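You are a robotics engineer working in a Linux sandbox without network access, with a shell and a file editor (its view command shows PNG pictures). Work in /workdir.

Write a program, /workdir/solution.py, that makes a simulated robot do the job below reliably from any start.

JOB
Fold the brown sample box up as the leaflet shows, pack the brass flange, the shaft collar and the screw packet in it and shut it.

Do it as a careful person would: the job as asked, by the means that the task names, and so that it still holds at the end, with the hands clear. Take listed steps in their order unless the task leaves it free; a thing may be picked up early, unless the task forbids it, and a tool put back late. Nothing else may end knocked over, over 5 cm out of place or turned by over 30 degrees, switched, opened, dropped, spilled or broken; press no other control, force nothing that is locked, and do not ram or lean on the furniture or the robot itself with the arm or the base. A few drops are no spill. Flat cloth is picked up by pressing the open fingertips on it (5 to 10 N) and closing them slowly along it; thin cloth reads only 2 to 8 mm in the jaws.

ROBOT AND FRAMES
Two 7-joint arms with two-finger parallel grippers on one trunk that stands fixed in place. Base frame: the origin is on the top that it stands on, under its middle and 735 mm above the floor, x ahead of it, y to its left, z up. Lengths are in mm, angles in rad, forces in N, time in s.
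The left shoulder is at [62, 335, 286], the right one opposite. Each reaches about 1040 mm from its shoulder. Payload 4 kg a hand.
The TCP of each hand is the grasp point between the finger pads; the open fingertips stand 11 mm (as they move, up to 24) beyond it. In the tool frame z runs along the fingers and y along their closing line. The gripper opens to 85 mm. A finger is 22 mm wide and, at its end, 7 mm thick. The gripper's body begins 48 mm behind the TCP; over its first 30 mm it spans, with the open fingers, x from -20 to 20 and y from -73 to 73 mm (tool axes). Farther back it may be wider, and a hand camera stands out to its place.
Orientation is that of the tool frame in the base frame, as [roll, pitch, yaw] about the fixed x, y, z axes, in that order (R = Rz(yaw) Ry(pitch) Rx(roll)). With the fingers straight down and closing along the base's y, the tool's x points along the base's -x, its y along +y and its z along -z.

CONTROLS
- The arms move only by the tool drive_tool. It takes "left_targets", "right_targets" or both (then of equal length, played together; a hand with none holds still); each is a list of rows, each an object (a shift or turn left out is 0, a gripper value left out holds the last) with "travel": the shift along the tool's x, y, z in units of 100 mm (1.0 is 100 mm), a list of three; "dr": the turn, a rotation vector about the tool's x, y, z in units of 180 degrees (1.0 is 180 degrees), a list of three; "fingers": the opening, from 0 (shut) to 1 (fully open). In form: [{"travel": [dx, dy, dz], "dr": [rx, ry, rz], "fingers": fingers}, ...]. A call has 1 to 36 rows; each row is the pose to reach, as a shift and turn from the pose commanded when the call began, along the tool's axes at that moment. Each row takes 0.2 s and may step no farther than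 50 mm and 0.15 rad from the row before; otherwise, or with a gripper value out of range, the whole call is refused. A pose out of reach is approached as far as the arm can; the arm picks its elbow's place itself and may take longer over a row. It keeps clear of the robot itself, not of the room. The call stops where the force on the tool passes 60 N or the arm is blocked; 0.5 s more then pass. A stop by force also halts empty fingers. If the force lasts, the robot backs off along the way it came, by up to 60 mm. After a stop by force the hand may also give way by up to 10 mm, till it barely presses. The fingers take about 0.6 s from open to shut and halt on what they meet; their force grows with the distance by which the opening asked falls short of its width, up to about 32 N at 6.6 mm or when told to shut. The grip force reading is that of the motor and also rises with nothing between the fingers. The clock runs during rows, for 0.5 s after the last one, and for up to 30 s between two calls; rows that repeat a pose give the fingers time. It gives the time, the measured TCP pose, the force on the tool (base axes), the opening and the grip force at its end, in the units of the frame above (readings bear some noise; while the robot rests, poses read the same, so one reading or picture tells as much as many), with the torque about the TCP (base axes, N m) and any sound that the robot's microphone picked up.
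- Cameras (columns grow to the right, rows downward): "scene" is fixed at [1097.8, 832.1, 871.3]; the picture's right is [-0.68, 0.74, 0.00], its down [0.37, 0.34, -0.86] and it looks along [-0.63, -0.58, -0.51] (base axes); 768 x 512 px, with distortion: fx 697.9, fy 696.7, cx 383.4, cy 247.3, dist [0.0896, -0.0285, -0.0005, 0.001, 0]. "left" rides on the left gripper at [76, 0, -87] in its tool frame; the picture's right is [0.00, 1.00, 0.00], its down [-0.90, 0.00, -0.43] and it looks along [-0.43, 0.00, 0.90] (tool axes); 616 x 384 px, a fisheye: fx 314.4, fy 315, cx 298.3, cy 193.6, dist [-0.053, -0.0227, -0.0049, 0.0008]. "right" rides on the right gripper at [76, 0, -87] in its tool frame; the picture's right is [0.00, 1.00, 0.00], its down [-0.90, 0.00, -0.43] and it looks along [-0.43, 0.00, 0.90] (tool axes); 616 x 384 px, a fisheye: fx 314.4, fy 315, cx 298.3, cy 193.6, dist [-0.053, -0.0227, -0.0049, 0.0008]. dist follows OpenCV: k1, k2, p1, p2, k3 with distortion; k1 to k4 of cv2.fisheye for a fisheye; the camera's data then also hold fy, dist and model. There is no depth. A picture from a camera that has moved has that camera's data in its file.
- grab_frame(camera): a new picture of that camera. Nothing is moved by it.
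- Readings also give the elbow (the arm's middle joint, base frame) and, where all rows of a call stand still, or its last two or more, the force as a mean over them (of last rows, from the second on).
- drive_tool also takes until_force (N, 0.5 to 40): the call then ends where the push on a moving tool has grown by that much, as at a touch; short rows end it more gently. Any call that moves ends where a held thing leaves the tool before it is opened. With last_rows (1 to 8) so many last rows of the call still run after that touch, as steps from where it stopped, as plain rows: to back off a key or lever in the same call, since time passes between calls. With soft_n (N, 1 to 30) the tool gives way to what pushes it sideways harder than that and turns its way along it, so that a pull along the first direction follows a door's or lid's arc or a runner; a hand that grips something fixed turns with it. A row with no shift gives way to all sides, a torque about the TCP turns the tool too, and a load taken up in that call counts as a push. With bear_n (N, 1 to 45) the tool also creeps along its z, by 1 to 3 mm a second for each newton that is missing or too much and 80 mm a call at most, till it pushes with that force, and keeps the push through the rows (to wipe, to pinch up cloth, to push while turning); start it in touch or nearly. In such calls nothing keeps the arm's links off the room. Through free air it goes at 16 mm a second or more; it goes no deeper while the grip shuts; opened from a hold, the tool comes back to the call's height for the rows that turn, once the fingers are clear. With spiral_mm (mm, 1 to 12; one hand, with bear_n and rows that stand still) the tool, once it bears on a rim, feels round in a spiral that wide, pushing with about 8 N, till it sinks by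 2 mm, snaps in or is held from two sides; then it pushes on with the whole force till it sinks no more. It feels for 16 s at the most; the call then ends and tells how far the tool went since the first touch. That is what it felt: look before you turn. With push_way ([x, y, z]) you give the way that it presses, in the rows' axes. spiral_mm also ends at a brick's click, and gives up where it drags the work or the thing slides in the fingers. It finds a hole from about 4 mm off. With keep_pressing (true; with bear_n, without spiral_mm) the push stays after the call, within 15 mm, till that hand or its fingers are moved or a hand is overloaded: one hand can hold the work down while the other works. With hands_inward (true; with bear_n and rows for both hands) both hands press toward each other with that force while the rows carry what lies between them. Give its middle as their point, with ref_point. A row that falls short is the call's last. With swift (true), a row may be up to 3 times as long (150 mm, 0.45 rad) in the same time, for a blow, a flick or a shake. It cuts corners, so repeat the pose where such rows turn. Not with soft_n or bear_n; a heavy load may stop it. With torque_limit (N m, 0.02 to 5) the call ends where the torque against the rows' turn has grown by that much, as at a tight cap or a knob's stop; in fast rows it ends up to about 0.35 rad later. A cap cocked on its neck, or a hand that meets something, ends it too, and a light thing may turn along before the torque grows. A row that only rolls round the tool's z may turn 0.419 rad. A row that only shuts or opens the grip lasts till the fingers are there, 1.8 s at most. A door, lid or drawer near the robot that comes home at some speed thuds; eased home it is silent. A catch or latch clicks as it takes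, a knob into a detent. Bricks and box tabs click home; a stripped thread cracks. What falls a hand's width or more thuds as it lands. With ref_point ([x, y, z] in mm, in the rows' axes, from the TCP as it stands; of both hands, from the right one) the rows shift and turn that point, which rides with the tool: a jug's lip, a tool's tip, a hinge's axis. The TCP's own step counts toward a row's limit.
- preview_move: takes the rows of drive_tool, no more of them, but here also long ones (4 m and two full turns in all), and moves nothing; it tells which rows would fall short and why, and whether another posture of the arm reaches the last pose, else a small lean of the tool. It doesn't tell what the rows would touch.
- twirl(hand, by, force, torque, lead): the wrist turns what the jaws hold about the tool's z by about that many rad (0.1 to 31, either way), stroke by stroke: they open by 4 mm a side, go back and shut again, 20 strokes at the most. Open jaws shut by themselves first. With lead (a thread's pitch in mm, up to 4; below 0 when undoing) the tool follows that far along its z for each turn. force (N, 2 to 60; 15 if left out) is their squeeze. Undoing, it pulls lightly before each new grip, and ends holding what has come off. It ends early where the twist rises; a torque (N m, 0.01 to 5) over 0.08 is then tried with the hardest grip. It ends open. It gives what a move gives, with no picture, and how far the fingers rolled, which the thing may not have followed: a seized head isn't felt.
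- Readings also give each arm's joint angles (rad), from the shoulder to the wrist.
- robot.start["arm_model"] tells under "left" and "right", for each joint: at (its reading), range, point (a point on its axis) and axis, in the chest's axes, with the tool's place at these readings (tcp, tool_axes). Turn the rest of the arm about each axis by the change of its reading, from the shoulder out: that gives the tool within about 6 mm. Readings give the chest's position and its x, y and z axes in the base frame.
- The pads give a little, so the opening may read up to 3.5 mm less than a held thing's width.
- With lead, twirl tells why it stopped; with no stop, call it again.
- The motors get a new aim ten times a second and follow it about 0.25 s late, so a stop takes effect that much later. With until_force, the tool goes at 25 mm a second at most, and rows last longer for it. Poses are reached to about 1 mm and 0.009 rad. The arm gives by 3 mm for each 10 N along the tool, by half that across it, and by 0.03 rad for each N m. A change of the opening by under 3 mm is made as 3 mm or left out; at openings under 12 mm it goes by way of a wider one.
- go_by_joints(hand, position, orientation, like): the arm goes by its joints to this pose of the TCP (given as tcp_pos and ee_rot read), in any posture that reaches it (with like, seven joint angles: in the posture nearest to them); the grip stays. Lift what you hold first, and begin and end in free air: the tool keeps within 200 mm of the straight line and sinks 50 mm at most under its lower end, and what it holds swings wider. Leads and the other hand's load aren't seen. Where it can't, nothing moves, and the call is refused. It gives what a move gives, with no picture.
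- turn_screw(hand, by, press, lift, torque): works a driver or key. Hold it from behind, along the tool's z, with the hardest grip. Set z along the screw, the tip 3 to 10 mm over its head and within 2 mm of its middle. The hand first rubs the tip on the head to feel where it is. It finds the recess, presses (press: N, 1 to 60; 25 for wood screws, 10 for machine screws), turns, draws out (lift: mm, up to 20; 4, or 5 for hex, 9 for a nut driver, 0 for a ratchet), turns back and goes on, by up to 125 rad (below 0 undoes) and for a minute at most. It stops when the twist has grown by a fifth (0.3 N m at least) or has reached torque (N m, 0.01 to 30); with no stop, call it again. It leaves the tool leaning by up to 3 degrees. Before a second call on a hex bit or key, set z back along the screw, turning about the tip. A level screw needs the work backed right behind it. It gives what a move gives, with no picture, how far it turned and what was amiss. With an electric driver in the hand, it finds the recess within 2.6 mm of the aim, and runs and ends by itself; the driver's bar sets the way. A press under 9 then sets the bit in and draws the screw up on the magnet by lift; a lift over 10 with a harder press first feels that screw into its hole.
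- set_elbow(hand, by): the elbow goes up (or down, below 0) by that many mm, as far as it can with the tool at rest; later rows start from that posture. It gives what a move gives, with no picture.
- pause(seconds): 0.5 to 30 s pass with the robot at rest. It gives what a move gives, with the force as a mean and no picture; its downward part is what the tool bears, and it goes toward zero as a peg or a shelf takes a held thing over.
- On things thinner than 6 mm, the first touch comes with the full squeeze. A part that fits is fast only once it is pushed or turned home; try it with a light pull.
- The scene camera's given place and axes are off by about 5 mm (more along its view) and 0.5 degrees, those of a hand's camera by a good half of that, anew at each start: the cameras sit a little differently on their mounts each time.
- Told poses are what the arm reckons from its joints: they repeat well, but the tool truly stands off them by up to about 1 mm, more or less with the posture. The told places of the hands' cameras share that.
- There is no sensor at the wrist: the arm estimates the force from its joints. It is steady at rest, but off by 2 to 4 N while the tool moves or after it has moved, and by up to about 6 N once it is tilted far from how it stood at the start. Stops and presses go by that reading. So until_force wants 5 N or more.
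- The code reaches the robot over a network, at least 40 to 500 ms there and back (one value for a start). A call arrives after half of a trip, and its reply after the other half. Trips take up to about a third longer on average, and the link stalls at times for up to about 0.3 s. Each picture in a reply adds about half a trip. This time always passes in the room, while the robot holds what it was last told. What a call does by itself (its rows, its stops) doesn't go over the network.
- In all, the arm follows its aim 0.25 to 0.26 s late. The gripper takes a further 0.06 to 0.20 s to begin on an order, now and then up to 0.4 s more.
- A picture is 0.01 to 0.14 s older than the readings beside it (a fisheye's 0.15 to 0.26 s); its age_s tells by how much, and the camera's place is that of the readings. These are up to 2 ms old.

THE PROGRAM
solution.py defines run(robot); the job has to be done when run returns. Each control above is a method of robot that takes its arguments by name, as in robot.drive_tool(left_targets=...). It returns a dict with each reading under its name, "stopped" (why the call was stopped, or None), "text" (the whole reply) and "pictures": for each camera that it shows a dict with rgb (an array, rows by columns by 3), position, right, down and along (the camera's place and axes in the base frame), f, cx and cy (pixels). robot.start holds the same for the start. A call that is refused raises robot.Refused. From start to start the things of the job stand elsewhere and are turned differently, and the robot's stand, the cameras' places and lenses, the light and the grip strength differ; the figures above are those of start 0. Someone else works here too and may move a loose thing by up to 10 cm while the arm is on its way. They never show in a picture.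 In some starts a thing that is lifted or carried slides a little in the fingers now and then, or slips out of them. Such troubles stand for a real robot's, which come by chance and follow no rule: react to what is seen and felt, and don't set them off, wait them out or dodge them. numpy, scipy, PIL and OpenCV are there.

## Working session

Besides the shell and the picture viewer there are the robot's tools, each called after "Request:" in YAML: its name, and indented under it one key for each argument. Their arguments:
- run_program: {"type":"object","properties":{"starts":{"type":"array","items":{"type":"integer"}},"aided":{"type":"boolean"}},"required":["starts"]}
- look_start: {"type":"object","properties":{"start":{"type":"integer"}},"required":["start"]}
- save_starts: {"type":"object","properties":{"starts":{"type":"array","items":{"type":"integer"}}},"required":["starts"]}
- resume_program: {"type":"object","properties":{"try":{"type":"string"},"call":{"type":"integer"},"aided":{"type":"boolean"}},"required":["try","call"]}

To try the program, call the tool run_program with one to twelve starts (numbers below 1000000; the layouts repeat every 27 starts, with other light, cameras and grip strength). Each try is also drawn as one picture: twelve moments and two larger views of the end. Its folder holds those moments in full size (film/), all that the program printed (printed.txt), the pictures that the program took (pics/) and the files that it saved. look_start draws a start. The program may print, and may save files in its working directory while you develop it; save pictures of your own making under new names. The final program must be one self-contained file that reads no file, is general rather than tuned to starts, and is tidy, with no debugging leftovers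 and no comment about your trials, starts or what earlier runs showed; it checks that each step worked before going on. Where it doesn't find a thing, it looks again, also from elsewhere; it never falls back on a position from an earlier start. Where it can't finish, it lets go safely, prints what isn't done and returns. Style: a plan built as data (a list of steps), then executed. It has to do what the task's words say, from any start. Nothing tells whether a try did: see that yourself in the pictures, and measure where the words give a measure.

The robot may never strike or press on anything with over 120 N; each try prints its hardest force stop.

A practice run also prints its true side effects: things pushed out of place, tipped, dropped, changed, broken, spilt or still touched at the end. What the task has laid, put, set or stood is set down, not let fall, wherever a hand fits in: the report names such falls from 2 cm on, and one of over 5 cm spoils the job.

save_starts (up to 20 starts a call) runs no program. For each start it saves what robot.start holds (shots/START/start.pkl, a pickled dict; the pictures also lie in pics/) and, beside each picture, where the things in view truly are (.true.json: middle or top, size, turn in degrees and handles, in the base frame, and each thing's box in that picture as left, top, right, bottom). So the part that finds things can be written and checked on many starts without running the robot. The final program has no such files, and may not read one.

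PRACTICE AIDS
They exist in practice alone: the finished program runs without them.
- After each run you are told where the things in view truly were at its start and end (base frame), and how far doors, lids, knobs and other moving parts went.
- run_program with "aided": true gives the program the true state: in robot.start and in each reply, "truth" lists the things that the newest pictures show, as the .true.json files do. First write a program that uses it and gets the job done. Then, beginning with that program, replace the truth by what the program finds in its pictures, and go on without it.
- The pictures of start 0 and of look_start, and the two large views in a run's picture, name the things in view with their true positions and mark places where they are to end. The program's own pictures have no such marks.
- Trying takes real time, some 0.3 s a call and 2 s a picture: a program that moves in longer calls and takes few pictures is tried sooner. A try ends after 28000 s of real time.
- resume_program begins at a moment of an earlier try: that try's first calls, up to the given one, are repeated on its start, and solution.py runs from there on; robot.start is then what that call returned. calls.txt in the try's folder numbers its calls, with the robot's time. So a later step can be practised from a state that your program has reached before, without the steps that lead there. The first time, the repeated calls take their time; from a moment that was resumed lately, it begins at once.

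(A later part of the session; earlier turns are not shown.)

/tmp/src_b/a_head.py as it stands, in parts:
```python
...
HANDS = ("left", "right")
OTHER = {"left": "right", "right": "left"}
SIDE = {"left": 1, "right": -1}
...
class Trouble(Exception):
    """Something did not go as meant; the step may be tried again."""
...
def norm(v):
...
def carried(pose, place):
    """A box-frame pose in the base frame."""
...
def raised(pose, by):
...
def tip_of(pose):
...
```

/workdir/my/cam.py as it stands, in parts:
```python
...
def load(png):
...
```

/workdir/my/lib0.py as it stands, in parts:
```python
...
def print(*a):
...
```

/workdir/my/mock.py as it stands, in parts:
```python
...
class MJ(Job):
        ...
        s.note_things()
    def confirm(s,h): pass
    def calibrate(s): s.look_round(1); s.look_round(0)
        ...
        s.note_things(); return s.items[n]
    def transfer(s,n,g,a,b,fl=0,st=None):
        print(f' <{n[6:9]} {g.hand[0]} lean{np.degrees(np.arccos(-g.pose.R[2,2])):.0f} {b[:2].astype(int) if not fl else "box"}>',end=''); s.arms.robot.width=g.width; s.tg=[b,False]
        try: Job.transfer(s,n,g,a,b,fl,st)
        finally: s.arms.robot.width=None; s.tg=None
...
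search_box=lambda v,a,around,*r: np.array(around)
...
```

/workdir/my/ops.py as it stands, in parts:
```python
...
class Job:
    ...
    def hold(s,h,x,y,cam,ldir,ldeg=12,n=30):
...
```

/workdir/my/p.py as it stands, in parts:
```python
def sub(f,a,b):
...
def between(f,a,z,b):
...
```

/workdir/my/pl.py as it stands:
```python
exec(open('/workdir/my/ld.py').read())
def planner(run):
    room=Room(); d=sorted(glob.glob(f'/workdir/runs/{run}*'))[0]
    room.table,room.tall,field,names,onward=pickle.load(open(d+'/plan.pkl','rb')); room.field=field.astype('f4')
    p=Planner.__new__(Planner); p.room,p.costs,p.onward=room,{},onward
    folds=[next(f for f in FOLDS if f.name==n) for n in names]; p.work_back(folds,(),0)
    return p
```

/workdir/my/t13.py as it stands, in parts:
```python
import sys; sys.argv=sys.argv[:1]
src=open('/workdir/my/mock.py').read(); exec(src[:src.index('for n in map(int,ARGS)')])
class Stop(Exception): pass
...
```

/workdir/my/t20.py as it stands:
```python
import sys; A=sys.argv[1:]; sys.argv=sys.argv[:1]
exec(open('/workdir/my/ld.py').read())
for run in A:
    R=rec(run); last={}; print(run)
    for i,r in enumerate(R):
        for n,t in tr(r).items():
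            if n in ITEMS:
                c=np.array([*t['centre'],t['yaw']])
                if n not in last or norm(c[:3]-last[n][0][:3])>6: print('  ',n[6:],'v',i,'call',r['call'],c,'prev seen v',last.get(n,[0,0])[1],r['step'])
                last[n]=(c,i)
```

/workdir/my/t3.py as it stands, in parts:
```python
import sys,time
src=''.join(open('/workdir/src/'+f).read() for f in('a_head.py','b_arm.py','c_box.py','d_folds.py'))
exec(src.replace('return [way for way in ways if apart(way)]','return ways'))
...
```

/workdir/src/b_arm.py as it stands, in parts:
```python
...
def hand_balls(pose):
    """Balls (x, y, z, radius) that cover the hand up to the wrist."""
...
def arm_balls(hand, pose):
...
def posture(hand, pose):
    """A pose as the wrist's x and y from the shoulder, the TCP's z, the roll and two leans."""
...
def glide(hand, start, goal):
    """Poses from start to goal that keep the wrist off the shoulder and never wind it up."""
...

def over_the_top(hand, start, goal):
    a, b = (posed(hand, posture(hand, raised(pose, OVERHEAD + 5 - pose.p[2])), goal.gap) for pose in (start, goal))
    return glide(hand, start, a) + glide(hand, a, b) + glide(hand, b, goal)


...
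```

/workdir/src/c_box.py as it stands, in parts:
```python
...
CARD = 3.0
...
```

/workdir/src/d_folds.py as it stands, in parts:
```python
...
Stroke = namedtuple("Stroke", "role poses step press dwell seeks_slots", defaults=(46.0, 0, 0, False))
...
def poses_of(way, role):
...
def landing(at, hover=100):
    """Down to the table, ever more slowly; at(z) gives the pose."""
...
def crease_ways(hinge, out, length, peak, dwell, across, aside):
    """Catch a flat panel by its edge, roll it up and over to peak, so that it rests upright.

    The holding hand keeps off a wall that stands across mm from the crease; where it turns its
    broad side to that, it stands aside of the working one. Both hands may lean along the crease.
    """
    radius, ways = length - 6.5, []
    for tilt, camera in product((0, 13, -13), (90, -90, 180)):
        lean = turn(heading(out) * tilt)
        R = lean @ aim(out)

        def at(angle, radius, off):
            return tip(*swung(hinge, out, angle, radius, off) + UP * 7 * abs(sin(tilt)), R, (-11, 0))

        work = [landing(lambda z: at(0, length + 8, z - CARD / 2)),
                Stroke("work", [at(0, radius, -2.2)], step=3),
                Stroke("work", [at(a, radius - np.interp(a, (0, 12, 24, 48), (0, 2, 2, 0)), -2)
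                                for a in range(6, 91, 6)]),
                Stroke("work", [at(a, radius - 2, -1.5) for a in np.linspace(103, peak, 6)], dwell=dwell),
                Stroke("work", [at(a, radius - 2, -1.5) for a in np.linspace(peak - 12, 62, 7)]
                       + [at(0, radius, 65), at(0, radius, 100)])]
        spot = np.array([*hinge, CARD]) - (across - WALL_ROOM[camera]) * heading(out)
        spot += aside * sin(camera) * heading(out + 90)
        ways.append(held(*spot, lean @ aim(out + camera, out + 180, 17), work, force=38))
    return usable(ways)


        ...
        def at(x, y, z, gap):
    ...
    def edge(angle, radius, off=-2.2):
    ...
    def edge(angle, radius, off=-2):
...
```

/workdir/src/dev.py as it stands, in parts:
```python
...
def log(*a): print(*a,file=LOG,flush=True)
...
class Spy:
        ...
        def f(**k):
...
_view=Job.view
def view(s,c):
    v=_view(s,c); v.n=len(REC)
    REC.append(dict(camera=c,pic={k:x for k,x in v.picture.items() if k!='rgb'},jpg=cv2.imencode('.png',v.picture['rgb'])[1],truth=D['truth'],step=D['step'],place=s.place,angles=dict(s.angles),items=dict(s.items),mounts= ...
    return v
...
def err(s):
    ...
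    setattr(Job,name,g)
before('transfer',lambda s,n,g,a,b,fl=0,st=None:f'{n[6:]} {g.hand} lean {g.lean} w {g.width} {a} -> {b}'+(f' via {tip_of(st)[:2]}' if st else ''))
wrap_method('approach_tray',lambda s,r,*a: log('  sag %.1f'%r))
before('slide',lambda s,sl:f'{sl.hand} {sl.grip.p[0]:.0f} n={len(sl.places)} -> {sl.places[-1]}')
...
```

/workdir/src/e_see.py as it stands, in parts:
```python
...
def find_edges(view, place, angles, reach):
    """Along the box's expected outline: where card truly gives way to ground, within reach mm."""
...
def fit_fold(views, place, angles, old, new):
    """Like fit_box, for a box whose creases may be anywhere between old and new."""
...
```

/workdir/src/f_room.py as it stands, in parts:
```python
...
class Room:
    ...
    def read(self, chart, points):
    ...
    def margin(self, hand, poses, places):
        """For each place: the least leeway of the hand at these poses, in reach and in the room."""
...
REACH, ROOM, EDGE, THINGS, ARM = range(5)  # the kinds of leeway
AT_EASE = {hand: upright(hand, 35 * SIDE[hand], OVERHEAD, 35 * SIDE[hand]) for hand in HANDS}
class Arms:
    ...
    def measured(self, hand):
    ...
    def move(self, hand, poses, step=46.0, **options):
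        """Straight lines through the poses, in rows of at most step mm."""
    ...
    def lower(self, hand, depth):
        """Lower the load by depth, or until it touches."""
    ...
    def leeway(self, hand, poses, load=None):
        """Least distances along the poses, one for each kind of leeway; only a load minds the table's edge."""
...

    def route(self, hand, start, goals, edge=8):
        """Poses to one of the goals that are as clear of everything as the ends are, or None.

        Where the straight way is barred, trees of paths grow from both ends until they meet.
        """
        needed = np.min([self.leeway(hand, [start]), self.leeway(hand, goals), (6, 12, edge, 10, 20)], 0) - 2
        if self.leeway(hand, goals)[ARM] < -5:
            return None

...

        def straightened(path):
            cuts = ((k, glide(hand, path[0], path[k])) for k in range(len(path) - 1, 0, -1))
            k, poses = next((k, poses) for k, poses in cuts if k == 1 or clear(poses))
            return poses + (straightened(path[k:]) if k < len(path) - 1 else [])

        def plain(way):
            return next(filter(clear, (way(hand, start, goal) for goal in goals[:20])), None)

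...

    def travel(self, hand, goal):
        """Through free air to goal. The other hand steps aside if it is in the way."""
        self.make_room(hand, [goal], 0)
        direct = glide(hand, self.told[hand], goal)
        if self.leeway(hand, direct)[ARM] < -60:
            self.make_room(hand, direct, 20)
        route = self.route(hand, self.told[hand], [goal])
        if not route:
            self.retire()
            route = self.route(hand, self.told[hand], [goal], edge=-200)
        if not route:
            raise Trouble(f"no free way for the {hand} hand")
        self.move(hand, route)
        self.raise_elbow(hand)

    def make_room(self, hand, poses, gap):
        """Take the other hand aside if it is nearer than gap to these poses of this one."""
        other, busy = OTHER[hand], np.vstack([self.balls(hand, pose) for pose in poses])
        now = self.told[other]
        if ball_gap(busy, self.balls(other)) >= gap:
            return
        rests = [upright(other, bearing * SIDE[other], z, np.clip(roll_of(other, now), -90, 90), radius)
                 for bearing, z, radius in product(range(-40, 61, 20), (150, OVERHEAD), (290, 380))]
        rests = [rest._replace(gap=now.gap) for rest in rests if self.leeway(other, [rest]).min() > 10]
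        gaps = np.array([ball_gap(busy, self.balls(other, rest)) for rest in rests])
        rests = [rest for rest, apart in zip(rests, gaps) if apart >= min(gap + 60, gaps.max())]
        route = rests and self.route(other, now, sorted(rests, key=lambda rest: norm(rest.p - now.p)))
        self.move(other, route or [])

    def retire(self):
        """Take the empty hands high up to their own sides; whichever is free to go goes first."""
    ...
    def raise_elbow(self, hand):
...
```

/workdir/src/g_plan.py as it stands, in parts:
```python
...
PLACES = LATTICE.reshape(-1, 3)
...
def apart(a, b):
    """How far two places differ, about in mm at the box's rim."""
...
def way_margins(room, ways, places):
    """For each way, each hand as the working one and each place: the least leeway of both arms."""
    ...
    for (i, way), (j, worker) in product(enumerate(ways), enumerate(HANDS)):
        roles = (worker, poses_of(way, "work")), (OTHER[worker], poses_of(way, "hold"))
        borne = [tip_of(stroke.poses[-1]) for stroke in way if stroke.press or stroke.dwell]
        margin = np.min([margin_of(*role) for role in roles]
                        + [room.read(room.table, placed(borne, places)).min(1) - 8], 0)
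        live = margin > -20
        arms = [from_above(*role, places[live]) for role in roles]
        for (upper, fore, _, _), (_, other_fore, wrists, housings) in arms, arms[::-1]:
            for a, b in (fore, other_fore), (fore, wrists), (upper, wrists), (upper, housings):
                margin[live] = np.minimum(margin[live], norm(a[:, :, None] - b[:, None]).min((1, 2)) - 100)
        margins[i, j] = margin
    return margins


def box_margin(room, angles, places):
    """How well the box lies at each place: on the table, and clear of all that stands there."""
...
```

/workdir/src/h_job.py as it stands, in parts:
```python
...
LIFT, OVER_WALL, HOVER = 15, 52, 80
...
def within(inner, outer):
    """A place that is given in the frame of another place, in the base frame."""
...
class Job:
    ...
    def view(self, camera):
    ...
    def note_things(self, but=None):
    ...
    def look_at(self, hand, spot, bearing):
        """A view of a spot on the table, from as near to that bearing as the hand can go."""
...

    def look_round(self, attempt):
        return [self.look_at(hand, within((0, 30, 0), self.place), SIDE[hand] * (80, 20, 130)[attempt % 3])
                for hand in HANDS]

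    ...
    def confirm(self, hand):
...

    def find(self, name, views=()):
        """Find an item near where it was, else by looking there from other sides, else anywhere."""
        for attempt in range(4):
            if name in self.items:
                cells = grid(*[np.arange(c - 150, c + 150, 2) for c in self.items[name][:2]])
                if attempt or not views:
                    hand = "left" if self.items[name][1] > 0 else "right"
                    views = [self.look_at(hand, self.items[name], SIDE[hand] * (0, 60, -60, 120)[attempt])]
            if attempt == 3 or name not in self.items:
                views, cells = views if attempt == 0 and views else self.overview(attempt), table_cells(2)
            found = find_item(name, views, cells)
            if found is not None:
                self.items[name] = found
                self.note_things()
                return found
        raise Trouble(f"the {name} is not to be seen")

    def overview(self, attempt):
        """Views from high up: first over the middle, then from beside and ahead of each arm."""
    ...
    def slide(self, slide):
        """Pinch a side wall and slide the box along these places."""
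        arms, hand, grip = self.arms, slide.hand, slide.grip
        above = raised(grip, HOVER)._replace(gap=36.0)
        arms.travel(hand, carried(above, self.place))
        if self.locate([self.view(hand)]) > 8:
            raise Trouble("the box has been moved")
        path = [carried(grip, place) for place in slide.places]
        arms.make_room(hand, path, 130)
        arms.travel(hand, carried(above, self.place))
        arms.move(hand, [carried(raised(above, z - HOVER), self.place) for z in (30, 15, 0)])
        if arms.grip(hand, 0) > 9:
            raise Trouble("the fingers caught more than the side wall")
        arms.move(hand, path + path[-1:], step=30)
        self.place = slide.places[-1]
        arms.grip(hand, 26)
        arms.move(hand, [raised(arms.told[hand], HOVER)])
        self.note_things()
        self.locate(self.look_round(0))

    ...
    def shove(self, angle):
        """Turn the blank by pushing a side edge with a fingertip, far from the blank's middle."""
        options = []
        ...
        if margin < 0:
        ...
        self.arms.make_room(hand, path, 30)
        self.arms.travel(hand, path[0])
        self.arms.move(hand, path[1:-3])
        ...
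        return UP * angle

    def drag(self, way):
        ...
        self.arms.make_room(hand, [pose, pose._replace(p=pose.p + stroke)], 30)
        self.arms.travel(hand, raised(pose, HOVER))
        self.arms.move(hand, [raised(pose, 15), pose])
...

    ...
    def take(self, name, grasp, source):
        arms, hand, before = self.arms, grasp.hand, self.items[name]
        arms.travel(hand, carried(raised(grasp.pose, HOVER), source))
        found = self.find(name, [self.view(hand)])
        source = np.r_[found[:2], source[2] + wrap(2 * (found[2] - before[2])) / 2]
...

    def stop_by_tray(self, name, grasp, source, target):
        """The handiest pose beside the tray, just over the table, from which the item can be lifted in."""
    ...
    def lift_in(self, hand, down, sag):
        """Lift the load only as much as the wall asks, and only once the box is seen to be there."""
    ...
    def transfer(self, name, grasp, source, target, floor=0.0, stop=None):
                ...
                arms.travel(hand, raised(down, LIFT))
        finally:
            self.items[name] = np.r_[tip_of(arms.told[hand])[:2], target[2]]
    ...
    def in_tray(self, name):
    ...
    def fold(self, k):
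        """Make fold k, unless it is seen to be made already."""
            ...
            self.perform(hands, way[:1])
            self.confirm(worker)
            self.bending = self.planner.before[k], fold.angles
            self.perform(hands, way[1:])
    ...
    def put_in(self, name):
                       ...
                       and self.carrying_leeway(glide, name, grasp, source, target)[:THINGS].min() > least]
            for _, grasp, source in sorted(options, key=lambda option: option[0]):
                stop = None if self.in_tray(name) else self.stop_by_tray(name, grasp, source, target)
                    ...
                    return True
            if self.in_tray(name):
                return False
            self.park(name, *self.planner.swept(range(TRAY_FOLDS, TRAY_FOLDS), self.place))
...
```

View /workdir/my/a.png

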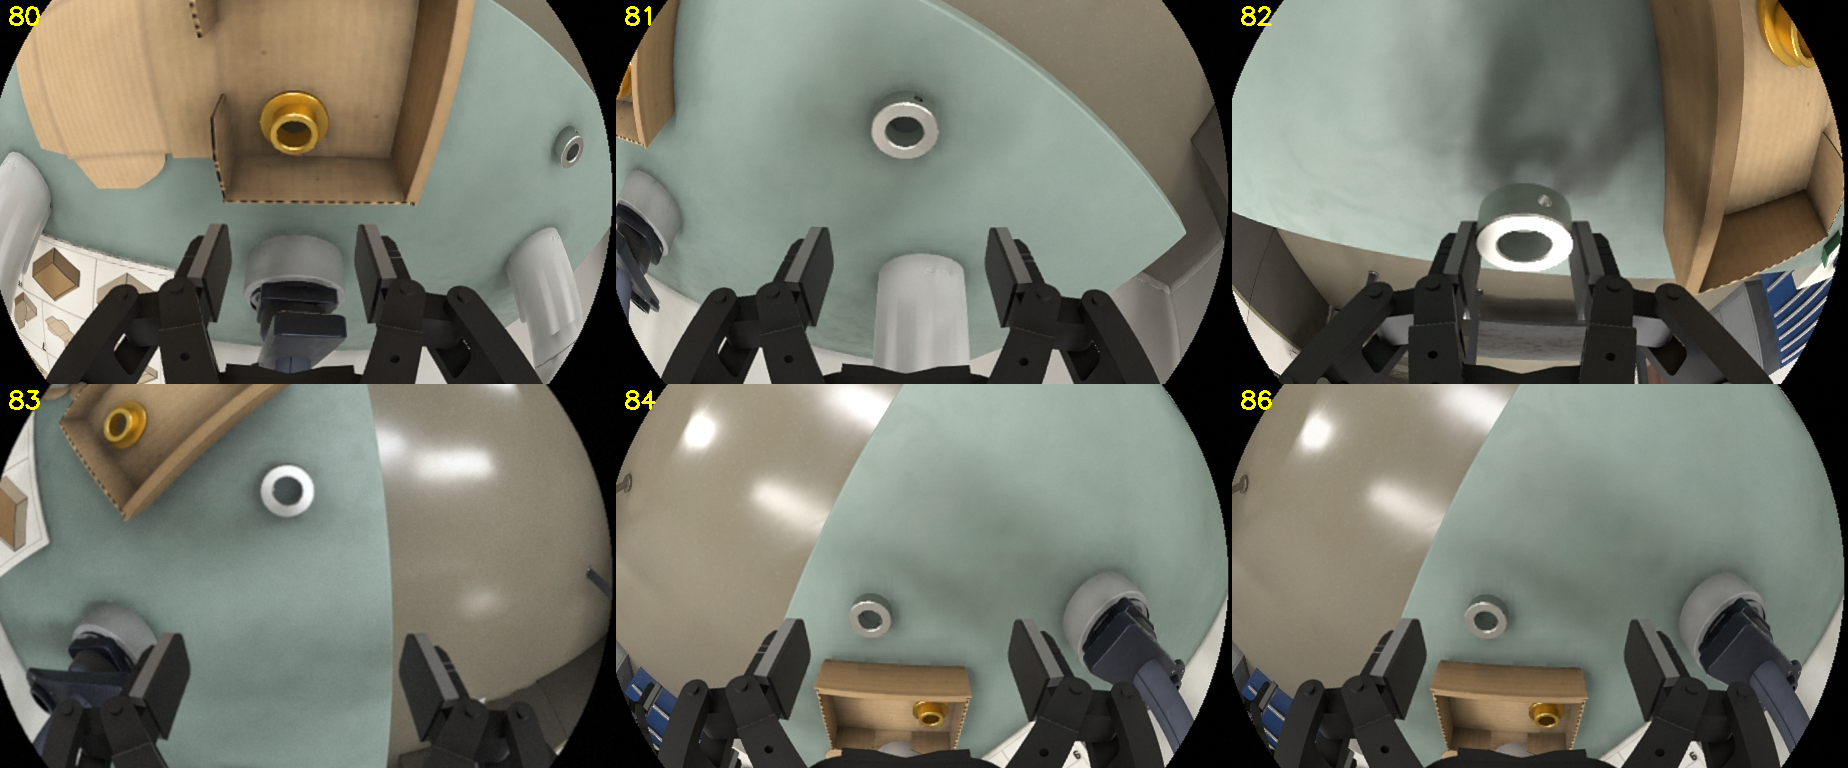

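```bash
cd /workdir; f() { grep -v "mine sync" | sed "s/[{}',]//g; s/: /=/g; s/  */ /g" | cut -c1-${1:-150}; }; awk '/^fold the right side/{f=1} /^fold the left side/{f=0} f' runs/082_start96/log.txt | grep -v -E "^  (true|mine|find)" | f; awk '/^pack the brass/{f=1} /^pack the shaft/{f=0} f' runs/082_start96/log.txt | f;  python my/t20.py 082_start96 | grep "pack the brass"
```

```text
fold the right side [call 34 t=79 real=299]
 transfer 34 collar left lean 40 w 40 [146. 270. 315.] -> [150. 440. 0.]
 grip 41 left 38.8 21.6 [138.1 275.9 13. ] [-2.8 -1.6 0.5]
 transfer 49 flange left lean 40 w 28 [ 50. 232. 285.] -> [410. -20. 180.]
 SHORT 50 left hand out of reach approached as far as the arm can=row 5 (row 5=the arm would meet the robots body; short by 17.0 mm and 0.087 rad)
 SHORT 52 left hand out of reach approached as far as the arm can=row 1 (row 1=the arm would meet the robots body; short by 12.0 mm and 0.052 rad)
 SHORT 53 left hand out of reach approached as far as the arm can=row 1 (row 1=the arm would meet the robots body; short by 24.0 mm and 0.14 rad)
 grip 54 left 0.0 17.5 [133.1 370. 92.1] [-3.1 -1.5 -0.3]
 TROUBLE 54 the brass flange is not rightly in the fingers
 loc 61 v14 [180.5 85.4 -63.7] err [0.5 0.4 0.3] moved 0.8 441/9/0.14
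fold the right side [call 62 t=162 real=468]
 transfer 62 flange left lean 40 w 28 [ 48. 232. 285.] -> [410. -20. 180.]
 grip 69 left 29.9 21.8 [ 42.9 234.2 16.4] [0.0 -1.1 -1.2]
 drag 76 [-40.5 14.6]
 loc 88 v19 [132.5 103.2 -65.7] err [ 0.5 -0.8 0.3] moved 5.2 399/13/0.15
 shove 88 6
 loc 99 v21 [142.3 89.2 -61.7] err [ 0.3 -0.8 0.3] moved 4.9 431/4/0.14
 way 99 4 left margin 8
 SHORT 100 right hand out of reach approached as far as the arm can=row 28 (row 28=the arm would meet the robots body; short by 2.0 mm and 0.07 rad)
 loc 105 v23 [142.7 88.9 -61.5] err [ 0.7 -1.1 0.5] moved 0.6 225/0/0.21
 STOP 107 drive_tool stopped in row 3 (left hand)=the arm was blocked (arm near the other arm); the commanded 
 TROUBLE 107 the right hand was stopped=stopped in row 3 (left hand)=the arm was blocked (arm near th
 loc 116 v25 [142.6 89.9 -61.5] err [ 0.6 -0.1 0.5] moved 1.0 398/16/0.16
fold the right side [call 116 t=297 real=615]
 drag 116 [-2.6 10.1]
 loc 127 v27 [139.5 102.8 -61.6] err [ 0.5 -0.2 0.4] moved 1.5 401/20/0.15
 way 127 4 left margin 8
 loc 133 v29 [139.6 102.1 -61.6] err [ 0.6 -0.9 0.4] moved 0.8 227/3/0.21
 STOP 138 drive_tool stopped in row 2 (left hand)=the arm was blocked (arm near the other arm); the commanded 
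 TROUBLE 138 the left hand was stopped=stopped in row 2 (left hand)=the arm was blocked (arm near the
 loc 147 v32 [139.3 102.7 -61.6] err [ 0.3 -0.3 0.4] moved 0.7 275/118/0.19 377/17/0.16
fold the right side [call 147 t=363 real=677]
 way 147 4 left margin 8
 SHORT 148 right hand out of reach approached as far as the arm can=row 26 (row 26=the arm would meet the robots body; short by 8.0 mm and 0.122 rad)
 loc 153 v34 [139.9 102.2 -61.5] err [ 0.9 -0.8 0.5] moved 0.8 224/2/0.22
 loc 165 v37 [139. 103.9 -61.4] err [ 0. -1.1 0.6] moved 1.9 153/90/0.23 215/2/0.21
 TROUBLE 165 the right side stands at 8 degrees only
 loc 174 v39 [139.4 104.5 -61.3] err [ 0.4 -0.5 0.7] moved 0.7 378/24/0.17
fold the right side [call 174 t=442 real=773]
 way 174 4 left margin 9
 SHORT 175 right hand out of reach approached as far as the arm can=row 27 (row 27=the arm would meet the robots body; short by 5.0 mm and 0.105 rad)
 loc 181 v41 [139.3 103.4 -61.4] err [ 0.3 -1.6 0.6] moved 1.1 227/1/0.21
 loc 193 v44 [138.6 105.3 -61.2] err [ 0.6 -0.7 -0.2] moved 2.0 237/7/0.22 245/2/0.22
pack the brass flange [call 343 t=801 real=1347]
 transfer 343 flange right lean 0 w 28 [412.1 -20. 150. ] -> [160.1 106.8 40.5] via [235.3 134.1]
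 find 346 v86 flange [412.1 -24. 0. ] err [-2.9 -2. ] 
 grip 350 right 29.6 22.3 [412.2 -24.5 10.3] [-0.6 -0.3 2.1]
 sag 1.3
 TROUBLE 357 the box has been moved
 STOP 359 drive_tool stopped in row 6 (right hand)=the force on the tool changed by as much as was asked; the 
 loc 375 v91 [141.7 97.5 25.9] err [ 0.7 0.5 -0.1] moved 74.5 90/155/1.22 234/23/0.34
 find 380 v93 flange [237.5 131.6 0. ] err [ 2.5 -2.4] 
pack the brass flange [call 380 t=863 real=1437]
 transfer 380 flange right lean 0 w 28 [237.5 131.6 30. ] -> [97.4 94.9 25.9] via [172.5 122.3]
 find 383 v94 flange [237.5 131.6 0. ] err [ 2.5 -2.4] 
 grip 386 right 29.2 21.9 [236.7 131.3 9.6] [0.1 -1.1 0.4]
 STOP 389 drive_tool stopped in row 4 (right hand)=the force on the tool changed by as much as was asked; the 
 sag 9.4
 TROUBLE 391 the box has been moved
 STOP 392 drive_tool stopped in row 6 (right hand)=the force on the tool changed by as much as was asked; the 
 loc 407 v99 [102.7 83.8 26. ] err [-0.3 -0.2 -0. ] moved 41.3 92/219/1.54 217/24/0.38
 find 412 v101 flange [189.8 128.1 0. ] err [ 2.8 -2.9] 
pack the brass flange [call 412 t=918 real=1524]
 transfer 412 flange right lean 20 w 28 [189.8 128.1 30. ] -> [58.4 81.1 26. ] via [127.3 105.4]
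 find 415 v102 flange [187.8 130.1 0. ] err [ 0.8 -0.9] 
 grip 418 right 29.2 21.8 [181.8 125.9 12.8] [-0.9 0.5 1.4]
 STOP 420 drive_tool stopped in row 7 (right hand)=the arm was blocked (hand on something outside); the comman
 TROUBLE 420 the right hand was stopped=stopped in row 7 (right hand)=the arm was blocked (hand on so
 STOP 422 drive_tool stopped in row 7 (right hand)=the force on the tool changed by as much as was asked; the 
 loc 430 v104 [93.8 90.6 32.5] err [-0.2 -0.4 0.5] moved 19.8 246/17/0.29
 find 432 v105 flange [174.2 143.1 0. ] err [ 0.2 -5.9] 
pack the brass flange [call 432 t=956 real=1583]
 transfer 432 flange right lean 10 w 28 [174.2 143.1 30. ] -> [50.1 82.9 32.5] via [122.2 108.3]
 find 435 v106 flange [176.2 145.1 0. ] err [ 2.2 -3.9] 
 grip 438 right 29.6 21.8 [174.2 142.9 10.5] [-0.2 0.1 2.0]
 STOP 439 drive_tool stopped in row 1 (right hand)=the held thing left the tool; the commanded pose is now the
 TROUBLE 439 the right hand was stopped=stopped in row 1 (right hand)=the held thing left the tool; t
 STOP 440 drive_tool stopped in row 1 (right hand)=the held thing left the tool; the commanded pose is now the
 loc 448 v108 [95.1 88.2 31.2] err [-0.9 -0.8 0.2] moved 4.3 269/24/0.26
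 find 450 v109 flange [180.2 143.1 0. ] err [ 2.2 -2.9] 
pack the brass flange [call 450 t=981 real=1618]
 transfer 450 flange right lean 20 w 28 [180.2 143.1 30. ] -> [51.3 81.5 31.2] via [120.5 105.3]
 find 454 v110 flange [178.2 143.1 0. ] err [ 0.2 -2.9] 
 grip 458 right 28.9 21.7 [172.2 139.7 12.2] [0.0 -0.6 1.7]
 sag 2.1
 find 472 v113 flange [49.3 79.9 0. ] err [-2.7 -2.1] 
 loc 474 v115 [94.9 86.5 30.8] err [-1.1 -1.5 -0.2] moved 2.0 109/4/0.50
   flange v 87 call 357 [235. 133.  25. -70.] prev seen v 86 pack the brass flange
   flange v 88 call 364 [235. 134.   9. -70.] prev seen v 87 pack the brass flange
   flange v 95 call 391 [182. 129.  35. -76.] prev seen v 94 pack the brass flange
   flange v 96 call 398 [187. 131.   9. -78.] prev seen v 95 pack the brass flange
   flange v 103 call 427 [174. 149.   9. -79.] prev seen v 102 pack the brass flange
   flange v 111 call 464 [127. 110.  26. -74.] prev seen v 110 pack the brass flange
   flange v 112 call 466 [ 53.  82.  64. -73.] prev seen v 111 pack the brass flange
   flange v 113 call 472 [ 52.  82.  12. -73.] prev seen v 112 pack the brass flange
```

```bash
cd /workdir; for s in 81 84; do grep -B4 -A4 "left the tool" runs/082_start$s/log.txt | grep -v "mine sync" | grep -B4 -A4 TROUBLE | cut -c1-150; done; grep -h -E "sag" runs/082*/log.txt | awk '{printf "%s ",$2}'; echo; grep -h -E "SHORT|JOINTS" runs/082*/log.txt | cut -c1-170 | head -20; grep -h shove -A2 runs/082*/log.txt | grep -v sync | cut -c1-120
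```

```text
  grip 39 right 30.0 24.9 [  90.1 -226.4   14.3] [0.0, -3.1, 0.0]
   STOP 41 drive_tool stopped in row 5 (right hand): the held thing left the tool; the commanded pose is now the
  true {} 
  mine {} fmax 3
  TROUBLE 41 the right hand was stopped: stopped in row 5 (right hand): the held thing left the tool; t
  loc 48 v12 [169.4 -12.7 122. ] err [ 0.4 -0.7  0. ] moved 0.7  359/12/0.20
  find 65 v22 flange [ 124. -238.    0.] err [1. 1.] 
--
  mine {'ls': 90, 'lfe': 89, 'lbe': 90, 'rs': 92, 'rfe': 91, 'rbe': 88, 'fw': 51, 'wt': 14, 'iw': 11} fmax 29
  transfer 230 flange right lean 20 w 28 [ 228.8 -379.8  345. ] -> [297.  -70.8 160.3] via [228.4 -45.8]
  find 233 v61 flange [ 228.8 -381.8    0. ] err [ 2.8 -1.8] 
  grip 237 right 30.0 24.1 [ 222.6 -379.8   13.1] [0.8, 0.1, 0.4]
   STOP 239 drive_tool stopped in row 5 (right hand): the held thing left the tool; the commanded pose is now the
  TROUBLE 239 the right hand was stopped: stopped in row 5 (right hand): the held thing left the tool; t
  loc 247 v63 [264.2 -41.1 160.3] err [ 0.2 -0.1  0.3] moved 0.2  352/4/0.28
  find 250 v64 flange [ 227.8 -374.9    0. ] err [3.8 1.1] 
0.0 0.4 28.5 0.0 2.5 0.0 2.0 0.7 0.6 2.7 3.3 0.9 0.0 0.4 5.6 3.1 2.8 1.2 0.2 2.1 3.6 0.1 0.0 3.6 3.1 3.3 0.5 0.8 2.9 0.6 3.1 1.3 9.4 2.1 2.4 0.4 0.0 0.6 3.3 
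   JOINTS 5 right [-0.9, 0.7, -1.68, 1.61, 0.69, 1.61, 2.37]
   JOINTS 6 right [-0.98, 0.67, -1.74, 1.68, 0.66, 1.59, 2.35]
   SHORT 504 right hand out of reach, approached as far as the arm can: row 5 (row 5: the arm would meet the other arm; short by 21.0 mm and 0.0 rad)
   JOINTS 342 left [1.94, 0.41, 1.57, 2.31, -0.52, 0.9, -1.07]
   JOINTS 343 left [1.93, 0.39, 1.56, 2.31, -0.51, 0.9, -1.09]
   JOINTS 5 left [-0.66, 0.5, -1.49, 1.64, 0.51, 1.47, 2.27]
   JOINTS 6 left [-0.72, 0.48, -1.53, 1.68, 0.48, 1.46, 2.27]
   SHORT 444 left hand out of reach, approached as far as the arm can: row 5 (row 5: the arm would meet the other arm; short by 24.0 mm and 0.0 rad)
   SHORT 50 left hand out of reach, approached as far as the arm can: row 5 (row 5: the arm would meet the robot's body; short by 17.0 mm and 0.087 rad)
   SHORT 52 left hand out of reach, approached as far as the arm can: row 1 (row 1: the arm would meet the robot's body; short by 12.0 mm and 0.052 rad)
   SHORT 53 left hand out of reach, approached as far as the arm can: row 1 (row 1: the arm would meet the robot's body; short by 24.0 mm and 0.14 rad)
   SHORT 100 right hand out of reach, approached as far as the arm can: row 28 (row 28: the arm would meet the robot's body; short by 2.0 mm and 0.07 rad)
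   SHORT 148 right hand out of reach, approached as far as the arm can: row 26 (row 26: the arm would meet the robot's body; short by 8.0 mm and 0.122 rad)
   SHORT 175 right hand out of reach, approached as far as the arm can: row 27 (row 27: the arm would meet the robot's body; short by 5.0 mm and 0.105 rad)
   JOINTS 131 left [1.95, 0.38, 1.33, 2.22, -0.47, 0.89, -1.71]
  shove 88 6
--
  shove 78 2
```

```bash
cd /workdir; cat > my/t38.py <<'E'
exec(open('/workdir/my/pl.py').read())
def gaps(fold,wi,worker,place):
    way=fold.ways[wi]; H=[carried(p,place) for p in way[0].poses]; W=[carried(p,place) for p in poses_of(way,'work')]
    def g(a,b):
        A,B=arm_balls(worker,a),arm_balls(OTHER[worker],b); d=norm(A[:,None,:3]-B[:,:3])-A[:,None,3]-B[:,3]; i,j=np.unravel_index(d.argmin(),d.shape); return f'{d.min():.0f}({i},{j})'
    print('hold desc',[g(W[0],h) for h in H]); print('work',[g(w,H[-1]) for w in W[::3]])
P=planner('082_start96'); print([f.name for f in P.folds[:2]])
gaps(P.folds[0],4,'left',np.array([142.7,88.9,-61.5])); gaps(P.folds[0],4,'left',np.array([139.6,102,-61.6]))
print(len(hand_balls(AT_EASE['left'])))
for k in 0,1:
    m=way_margins(P.room,P.folds[k].ways,PLACES).max((0,1)); m=np.minimum(m,box_margin(P.room,{},PLACES)); o=np.argsort(-m)[:14]; print(k,[(PLACES[i].astype(int).tolist(),int(m[i])) for i in o])
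E
python my/t38.py; grep -B8 "SHORT 504" runs/082*/log.txt | grep -E "way|SHORT|loc" | cut -c1-150;  grep -B8 "SHORT 444" runs/082*/log.txt | grep -E "way|SHORT|loc" | cut -c1-150; grep -B3 -A6 "sag 28" runs/082*/log.txt | cut -c1-170
```

```text
['right side', 'left side']
hold desc ['15(21,21)', '15(21,22)', '16(21,22)', '17(21,23)', '16(21,23)', '16(21,23)']
work ['16(21,23)', '16(22,22)', '12(22,22)', '12(22,22)', '10(21,22)', '7(21,22)', '4(21,22)', '1(21,22)', '-3(21,22)', '-6(21,22)', '-2(21,22)', '3(21,22)', '14(20,22)']
hold desc ['16(21,21)', '15(21,22)', '17(20,22)', '18(21,23)', '17(21,23)', '17(21,23)']
work ['17(21,23)', '16(22,23)', '13(22,22)', '13(21,22)', '10(21,22)', '7(21,22)', '4(21,22)', '2(21,22)', '-3(20,21)', '-7(20,21)', '-2(21,22)', '3(21,22)', '13(20,22)']
19
0 [([240, 180, 60], 60), ([260, 180, 70], 59), ([180, 120, 40], 59), ([200, 120, 50], 59), ([240, 160, 60], 59), ([220, 140, 50], 59), ([180, 140, -10], 59), ([260, 160, 70], 58), ([200, 140, 50], 58), ([200, 120, 40], 58), ([220, 120, 50], 58), ([200, 100, 50], 58), ([220, 160, 50], 57), ([220, 140, 60], 57)]
1 [([180, 140, 170], 59), ([180, 160, -180], 56), ([180, 160, 170], 56), ([180, 140, -180], 55), ([200, 140, -130], 55), ([200, 180, -180], 53), ([200, 140, 170], 53), ([200, 160, -180], 53), ([160, 140, 160], 51), ([160, 160, -10], 51), ([180, 160, 0], 51), ([160, 180, 0], 51), ([180, 180, 0], 50), ([180, 160, -10], 50)]
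runs/082_start82/log.txt-  loc 481 v127 [ 118.3   99.5 -119.7] err [-1.7 -0.5  0.3] moved 0.8  160/0/0.39 162/0/0.39
runs/082_start82/log.txt-  way 481 1 right margin 13
runs/082_start82/log.txt-  loc 487 v129 [ 117.7   98.7 -119.6] err [-2.3 -1.3  0.4] moved 1.0  169/1/0.33
runs/082_start82/log.txt:   SHORT 504 right hand out of reach, approached as far as the arm can: row 5 (row 5: the arm would meet the other arm; short
runs/082_start88/log.txt-  loc 421 v111 [ 119.1 -100.9  -60.2] err [ 0.1  0.1 -0.2] moved 0.8  186/0/0.31 186/0/0.31
runs/082_start88/log.txt-  way 421 0 left margin 13
runs/082_start88/log.txt-  loc 427 v113 [ 118.7 -100.5  -60.1] err [-0.3  0.5 -0.1] moved 0.6  183/1/0.32
runs/082_start88/log.txt:   SHORT 444 left hand out of reach, approached as far as the arm can: row 5 (row 5: the arm would meet the other arm; short 
runs/082_start82/log.txt-  grip 258 right 28.8 33.5 [ 287.5 -361.    10.3] [1.7, -2.3, 0.9]
runs/082_start82/log.txt-  mine sync 260 left [-0.8  1.  -0.1] 0.3
runs/082_start82/log.txt-   STOP 262 drive_tool stopped in row 3 (right hand): the force on the tool changed by as much as was asked; the 
runs/082_start82/log.txt:  sag 28.5
runs/082_start82/log.txt-  TROUBLE 264 the box has been moved
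runs/082_start82/log.txt-   STOP 265 drive_tool stopped in row 13 (right hand): the force on the tool changed by as much as was asked; the
runs/082_start82/log.txt-  mine sync 274 right [ 0.3  0.9 -0.4] 0.5
runs/082_start82/log.txt-  loc 282 v71 [152.4  19.9 185.4] err [-1.6 -2.1  0.4] moved 150.4  16/290/9.66 388/1/0.21
runs/082_start82/log.txt-  find 284 v72 flange [227.1 -65.6   0. ] err [ 2.1 -1.6] 
runs/082_start82/log.txt-pack the brass flange [call 284 t=629 real=1195]
```

```bash
cd /workdir; python - <<'E'
exec(open('/workdir/my/p.py').read())
# crease: catch twice
between('d_folds.py','''        work = [landing(lambda z: at(0, length + 8''','''                Stroke("work", [at(a, radius - 2, -1.5) for a in np.linspace(103''','''        down = landing(lambda z: at(0, length + 8, z - CARD / 2))
        push = Stroke("work", [at(0, radius, -2.2)], step=3)
        arc = [at(a, radius - np.interp(a, (0, 12, 24, 48), (1, 3, 3, 0)), -2) for a in range(6, 91, 6)]
        work = [down, push, Stroke("work", [*arc[:6], at(15, length + 8, -2), *down.poses[-3:]]),
                push, Stroke("work", arc),
''')
sub('d_folds.py','''    The holding hand keeps off a wall''','''    A first small lift leaves the edge off the table, so that the second catch has a better hold.
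    The holding hand keeps off a wall''')
# forearms
sub('g_plan.py','''            for a, b in (fore, other_fore), (fore, wrists), (upper, wrists), (upper, housings):
                margin[live] = np.minimum(margin[live], norm(a[:, :, None] - b[:, None]).min((1, 2)) - 100)''',
'''            for a, b, least in (fore, other_fore, 120), (fore, wrists, 100), (upper, wrists, 100), (upper, housings, 100):
                margin[live] = np.minimum(margin[live], norm(a[:, :, None] - b[:, None]).min((1, 2)) - least)''')
# routes
sub('b_arm.py','''def over_the_top(''','''def with_halves(start, poses):
    """The poses after start and those halfway between them, so that no thin wall is missed."""
    return [pose for a, b in zip([start, *poses], poses) for pose in (b._replace(p=(a.p + b.p) / 2), b)]


def over_the_top(''')
between('f_room.py','    def route(self, hand','        def straightened(path):','''    def route(self, hand, start, goals, edge=8, things=10):
        """Poses to one of the goals that are as clear of everything as the ends are, or None.

        Where the straight way is barred, trees of paths grow from both ends until they meet.
        """
        needed = np.min([self.leeway(hand, [start]), self.leeway(hand, goals), (6, 12, edge, things, 20)], 0) - 2
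        if self.leeway(hand, goals)[ARM] < -5:
            return None

        def clear(first, poses):
            return (self.leeway(hand, with_halves(first, poses)) >= needed).all()

        def grow(tree, target, most=None):
            offsets = (np.array([numbers for numbers, _ in tree]) - posture(hand, target)) * (1, 1, 1, 2, 4, 4)
            path = tree[np.argmin(norm(offsets))][1]
            for pose in glide(hand, path[-1], target)[:most]:
                if not clear(path[-1], [pose]):
                    break
                path = path + [pose]
                tree.append((posture(hand, pose), path))
            return path

''')
sub('f_room.py','if k == 1 or clear(poses))','if k == 1 or clear(path[0], poses))')
sub('f_room.py','''            return next(filter(clear, (way(hand, start, goal) for goal in goals[:20])), None)''',
'''            return next((poses for poses in (way(hand, start, goal) for goal in goals[:20]) if clear(start, poses)), None)''')
sub('f_room.py','''    def make_room(self, hand, poses, gap):''','''    def arrive(self, hand, goal):
        self.travel(hand, goal)
        if norm(self.told[hand].p - goal.p) > 8:
            raise Trouble(f"the {hand} hand fell short")

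    def make_room(self, hand, poses, gap):''')
# job
between('h_job.py','    def look_round(self, attempt):','    def find(self, name','''    def look_round(self, attempt, place=None):
        middle = within((0, 30, 0), self.place if place is None else place)
        return [self.look_at(hand, middle, SIDE[hand] * (80, 20, 130)[attempt % 3]) for hand in HANDS]

    def sightings(self, views):
        """Fits of the box: in these views, then in others, searching ever more widely."""
        place = self.place
        for attempt in range(5):
            fit = fit_fold(views, place, self.angles, *self.bending)
            yield fit
            views = self.overview(0) if attempt == 3 else self.look_round(attempt, place if attempt > 1 else None)
            place = search_box(views, fit.angles, self.place, *((280, 92) if attempt else (120, 40)))
        yield fit_fold(views, place, self.angles, *self.bending)

    def locate(self, views):
        """Find the box anew; gives how far off it was."""
        fit = next(filter(sound, self.sightings(views)), None)
        if not fit:
            raise Trouble("the box is not to be seen")
        moved, self.place, self.angles = apart(fit.place, self.place), fit.place, fit.angles
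        self.bending = {}, {}
        self.note_things()
        return moved

    def box_is_gone(self, *hands):
        edges = [find_edges(self.view(hand), self.place, self.angles, 4) for hand in hands]
        return sum(len(e.missed) - 0.3 * len(e.panel) for e in edges) > 10

''')
sub('h_job.py','''            self.confirm(worker)
''','''            if self.box_is_gone(worker):
                raise Trouble("the box has been moved")
''')
between('h_job.py','    def stop_by_tray(self','        finally:','''    def lift_in(self, hand, down):
        """Carry the load just over the table as far as the way is free, and only then over the wall.

        Before that, a touch on the table tells how far it has slid down in the fingers.
        """
        arms, start, rise = self.arms, self.arms.told[hand], OVER_WALL - LIFT
        ends = raised(start, rise), raised(down, OVER_WALL - CARD)
        arms.make_room(hand, glide(hand, *ends), 30)
        high = [ends[0], *arms.way_to(hand, *ends, things=0)]
        low = [raised(pose, -rise) for pose in high]
        free = len([*takewhile(lambda pair: (arms.leeway(hand, with_halves(pair[0], pair[1:])) > (0, 5, 0, 14, 0)).all(),
                               zip(low, low[1:]))])
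        arms.move(hand, low[1:free + 1])
        arms.lower(hand, LIFT)
        sag = max(0, arms.measured(hand).p[2] - (low[free].p[2] - LIFT))
        arms.move(hand, [raised(low[free], sag)])
        arms.told[hand] = arms.measured(hand)._replace(gap=0.0)
        high = [raised(pose, min(sag, 12)) for pose in high]
        for ahead, back in ([high[free], *high[free:]], low[free::-1]), ([raised(down, 20), raised(down, LIFT)], high[::-1]):
            if self.box_is_gone(*HANDS):
                arms.move(hand, back)
                raise Trouble("the box has been moved")
            arms.move(hand, ahead)

    def transfer(self, name, grasp, source, target, floor=0.0):
        """Move an item to a place on the table, or on the box's floor."""
        arms, hand = self.arms, grasp.hand
        down = carried(raised(grasp.pose, floor), target)._replace(gap=0.0)
        self.take(name, grasp, source)
        try:
            if floor:
                self.lift_in(hand, down)
            else:
                arms.arrive(hand, raised(down, LIFT))
''')
between('h_job.py','            for _, grasp, source in sorted(options','            if self.in_tray(name):\n                return False','''            if options:
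                self.transfer(name, *min(options, key=lambda option: option[0])[1:], target, CARD)
                return True
''')
between('f_room.py','    def travel(self, hand, goal):','    def arrive(','''    def way_to(self, hand, start, goal, things=10):
        """A route; if need be with the other hand out of the way, and beyond the table's edge."""
        route = self.route(hand, start, [goal], things=things)
        if not route:
            self.retire()
            route = self.route(hand, start if len(self.load[hand]) else self.told[hand], [goal], -200, things)
        if not route:
            raise Trouble(f"no free way for the {hand} hand")
        return route

    def travel(self, hand, goal):
        """Through free air to goal. The other hand steps aside if it is in the way."""
        self.make_room(hand, [goal], 0)
        direct = glide(hand, self.told[hand], goal)
        if self.leeway(hand, direct)[ARM] < -60:
            self.make_room(hand, direct, 20)
        self.move(hand, self.way_to(hand, self.told[hand], goal))
        self.raise_elbow(hand)

''')
sub('h_job.py','''        arms.travel(hand, carried(raised(grasp.pose, HOVER), source))
        self.in_hand = name''','''        arms.arrive(hand, carried(raised(grasp.pose, HOVER), source))
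        self.in_hand = name''')
sub('h_job.py','''        arms.travel(hand, carried(above, self.place))
        arms.move(''','''        arms.arrive(hand, carried(above, self.place))
        arms.move(''')
sub('h_job.py','self.arms.travel(hand, path[0])','self.arms.arrive(hand, path[0])')
sub('h_job.py','self.arms.travel(hand, raised(pose, HOVER))','self.arms.arrive(hand, raised(pose, HOVER))')
sub('dev.py',"lambda s,n,g,a,b,fl=0,st=None:f'{n[6:]} {g.hand} lean {g.lean} w {g.width} {a} -> {b}'+(f' via {tip_of(st)[:2]}' if st else ''))\nwrap_method('approach_tray',lambda s,r,*a: log('  sag %.1f'%r))",
"""lambda s,n,g,a,b,fl=0:f'{n[6:]} {g.hand} lean {g.lean} w {g.width} {a} -> {b}')
_gone=Job.box_is_gone
def gone(s,*hs):
    r=_gone(s,*hs); e=[find_edges(v,s.place,s.angles,4) for v in D['views'][-len(hs):]]
    if r or len(hs)>1: log('  gone' if r else '  there',D['calls'],f'v{len(REC)-1}',[(len(x.panel),len(x.missed)) for x in e],err(s),[tip_of(s.arms.told[h]) for h in HANDS if len(s.arms.load[h])])
    return r
Job.box_is_gone=gone""")
sub('dev.py',"    v=_view(s,c); v.n=len(REC)\n","    v=_view(s,c); v.n=len(REC); D['views']=D.get('views',[])[-1:]+[v]\n")
s=open('/workdir/my/mock.py').read()
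s=s.replace("def transfer(s,n,g,a,b,fl=0,st=None):","def transfer(s,n,g,a,b,fl=0):").replace("Job.transfer(s,n,g,a,b,fl,st)","Job.transfer(s,n,g,a,b,fl)").replace("    def confirm(s,h): pass","    def box_is_gone(s,*h):\n        if len(h)>1: print('@',*[tip_of(s.arms.told[k]._replace(gap=40)).astype(int) for k in HANDS if len(s.arms.load[k])],end='',sep='')")
open('/workdir/my/mock.py','w').write(s)
E
rm -f /tmp/plan*.pkl; (python my/mock.py 15 2 12 > /tmp/m1.txt 2>&1 &) ; python my/mock.py 7 0 1; sleep 30; cat /tmp/m1.txt
```

```text
7: <col r lean10 [ 250 -220]> <pac l lean30 [250 500]> drag [33 34] slide [200 160 -10] slide [220  20  10] <fla r lean30 box> (3s)@[ 115 -115   30]@[171  28  67] <col r lean10 box>@[279 -88  22]@[261  44  59] <pac l lean10 [250 500]> <pac l lean10 box> (2s)@[254 203  25]@[224  -7  56] slide [ 120 -100  -60] | high 68 307 2307 91 64s
0: <fla r lean30 [ 230 -320]> <pac l lean40 [250 500]> drag [ 11 -28] slide [200  40  80] slide [220  20  10] <fla r lean20 box>@[ 220 -291   29]@[170  28  66] <col r lean20 box>@[283 -95  24]@[264  45  61] <pac l lean10 [250 500]> <pac l lean10 box> (2s)@[271 145  22]@[224  -7  56] slide [ 120 -100  -60] | high 66 306 2243 91 63s
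1: <col r lean10 [ 250 -220]> <pac l lean20 [250 500]> drag [65  4] slide [200 160 -10] slide [220  20  10] <fla r lean30 box>@[ 134 -113   30]@[171  28  67] <col r lean10 box>@[279 -88  22]@[261  44  59] <pac l lean10 [250 500]> <pac l lean10 box> (2s)@[271 145  22]@[224  -7  56] slide [ 120 -100  -60] | high 68 306 2284 91 70s
15: <col l lean40 [410 340]> <fla l lean40 [ 210 -180]> shove 15 drag [-20 -25] slide [260  60  20] slide [240 100  30] <fla r lean20 box>@[189 -40  29]@[190  91  66] <col l lean0 box>@[318 209  20]@[267 135  58] <pac r lean20 box>@[161 -42  22]@[255  72  59] slide [120  80 -80] (2s) | high 66 311 2381 91 58s
2: <col l lean10 [410 340]> <fla l lean40 [ 170 -160]> drag [ 20 -20] slide [260  60  20] slide [220  80  40] <fla r lean20 box>@[166 -77  29]@[172  62  66] <col l lean0 box>@[295 183  21]@[241 120  58] <pac l lean0 [350   0]> <pac l lean0 box>@[318  16  18]@[235  61  55] (2s) slide [ 120  100 -120] | high 66 305 2304 91 93s
```

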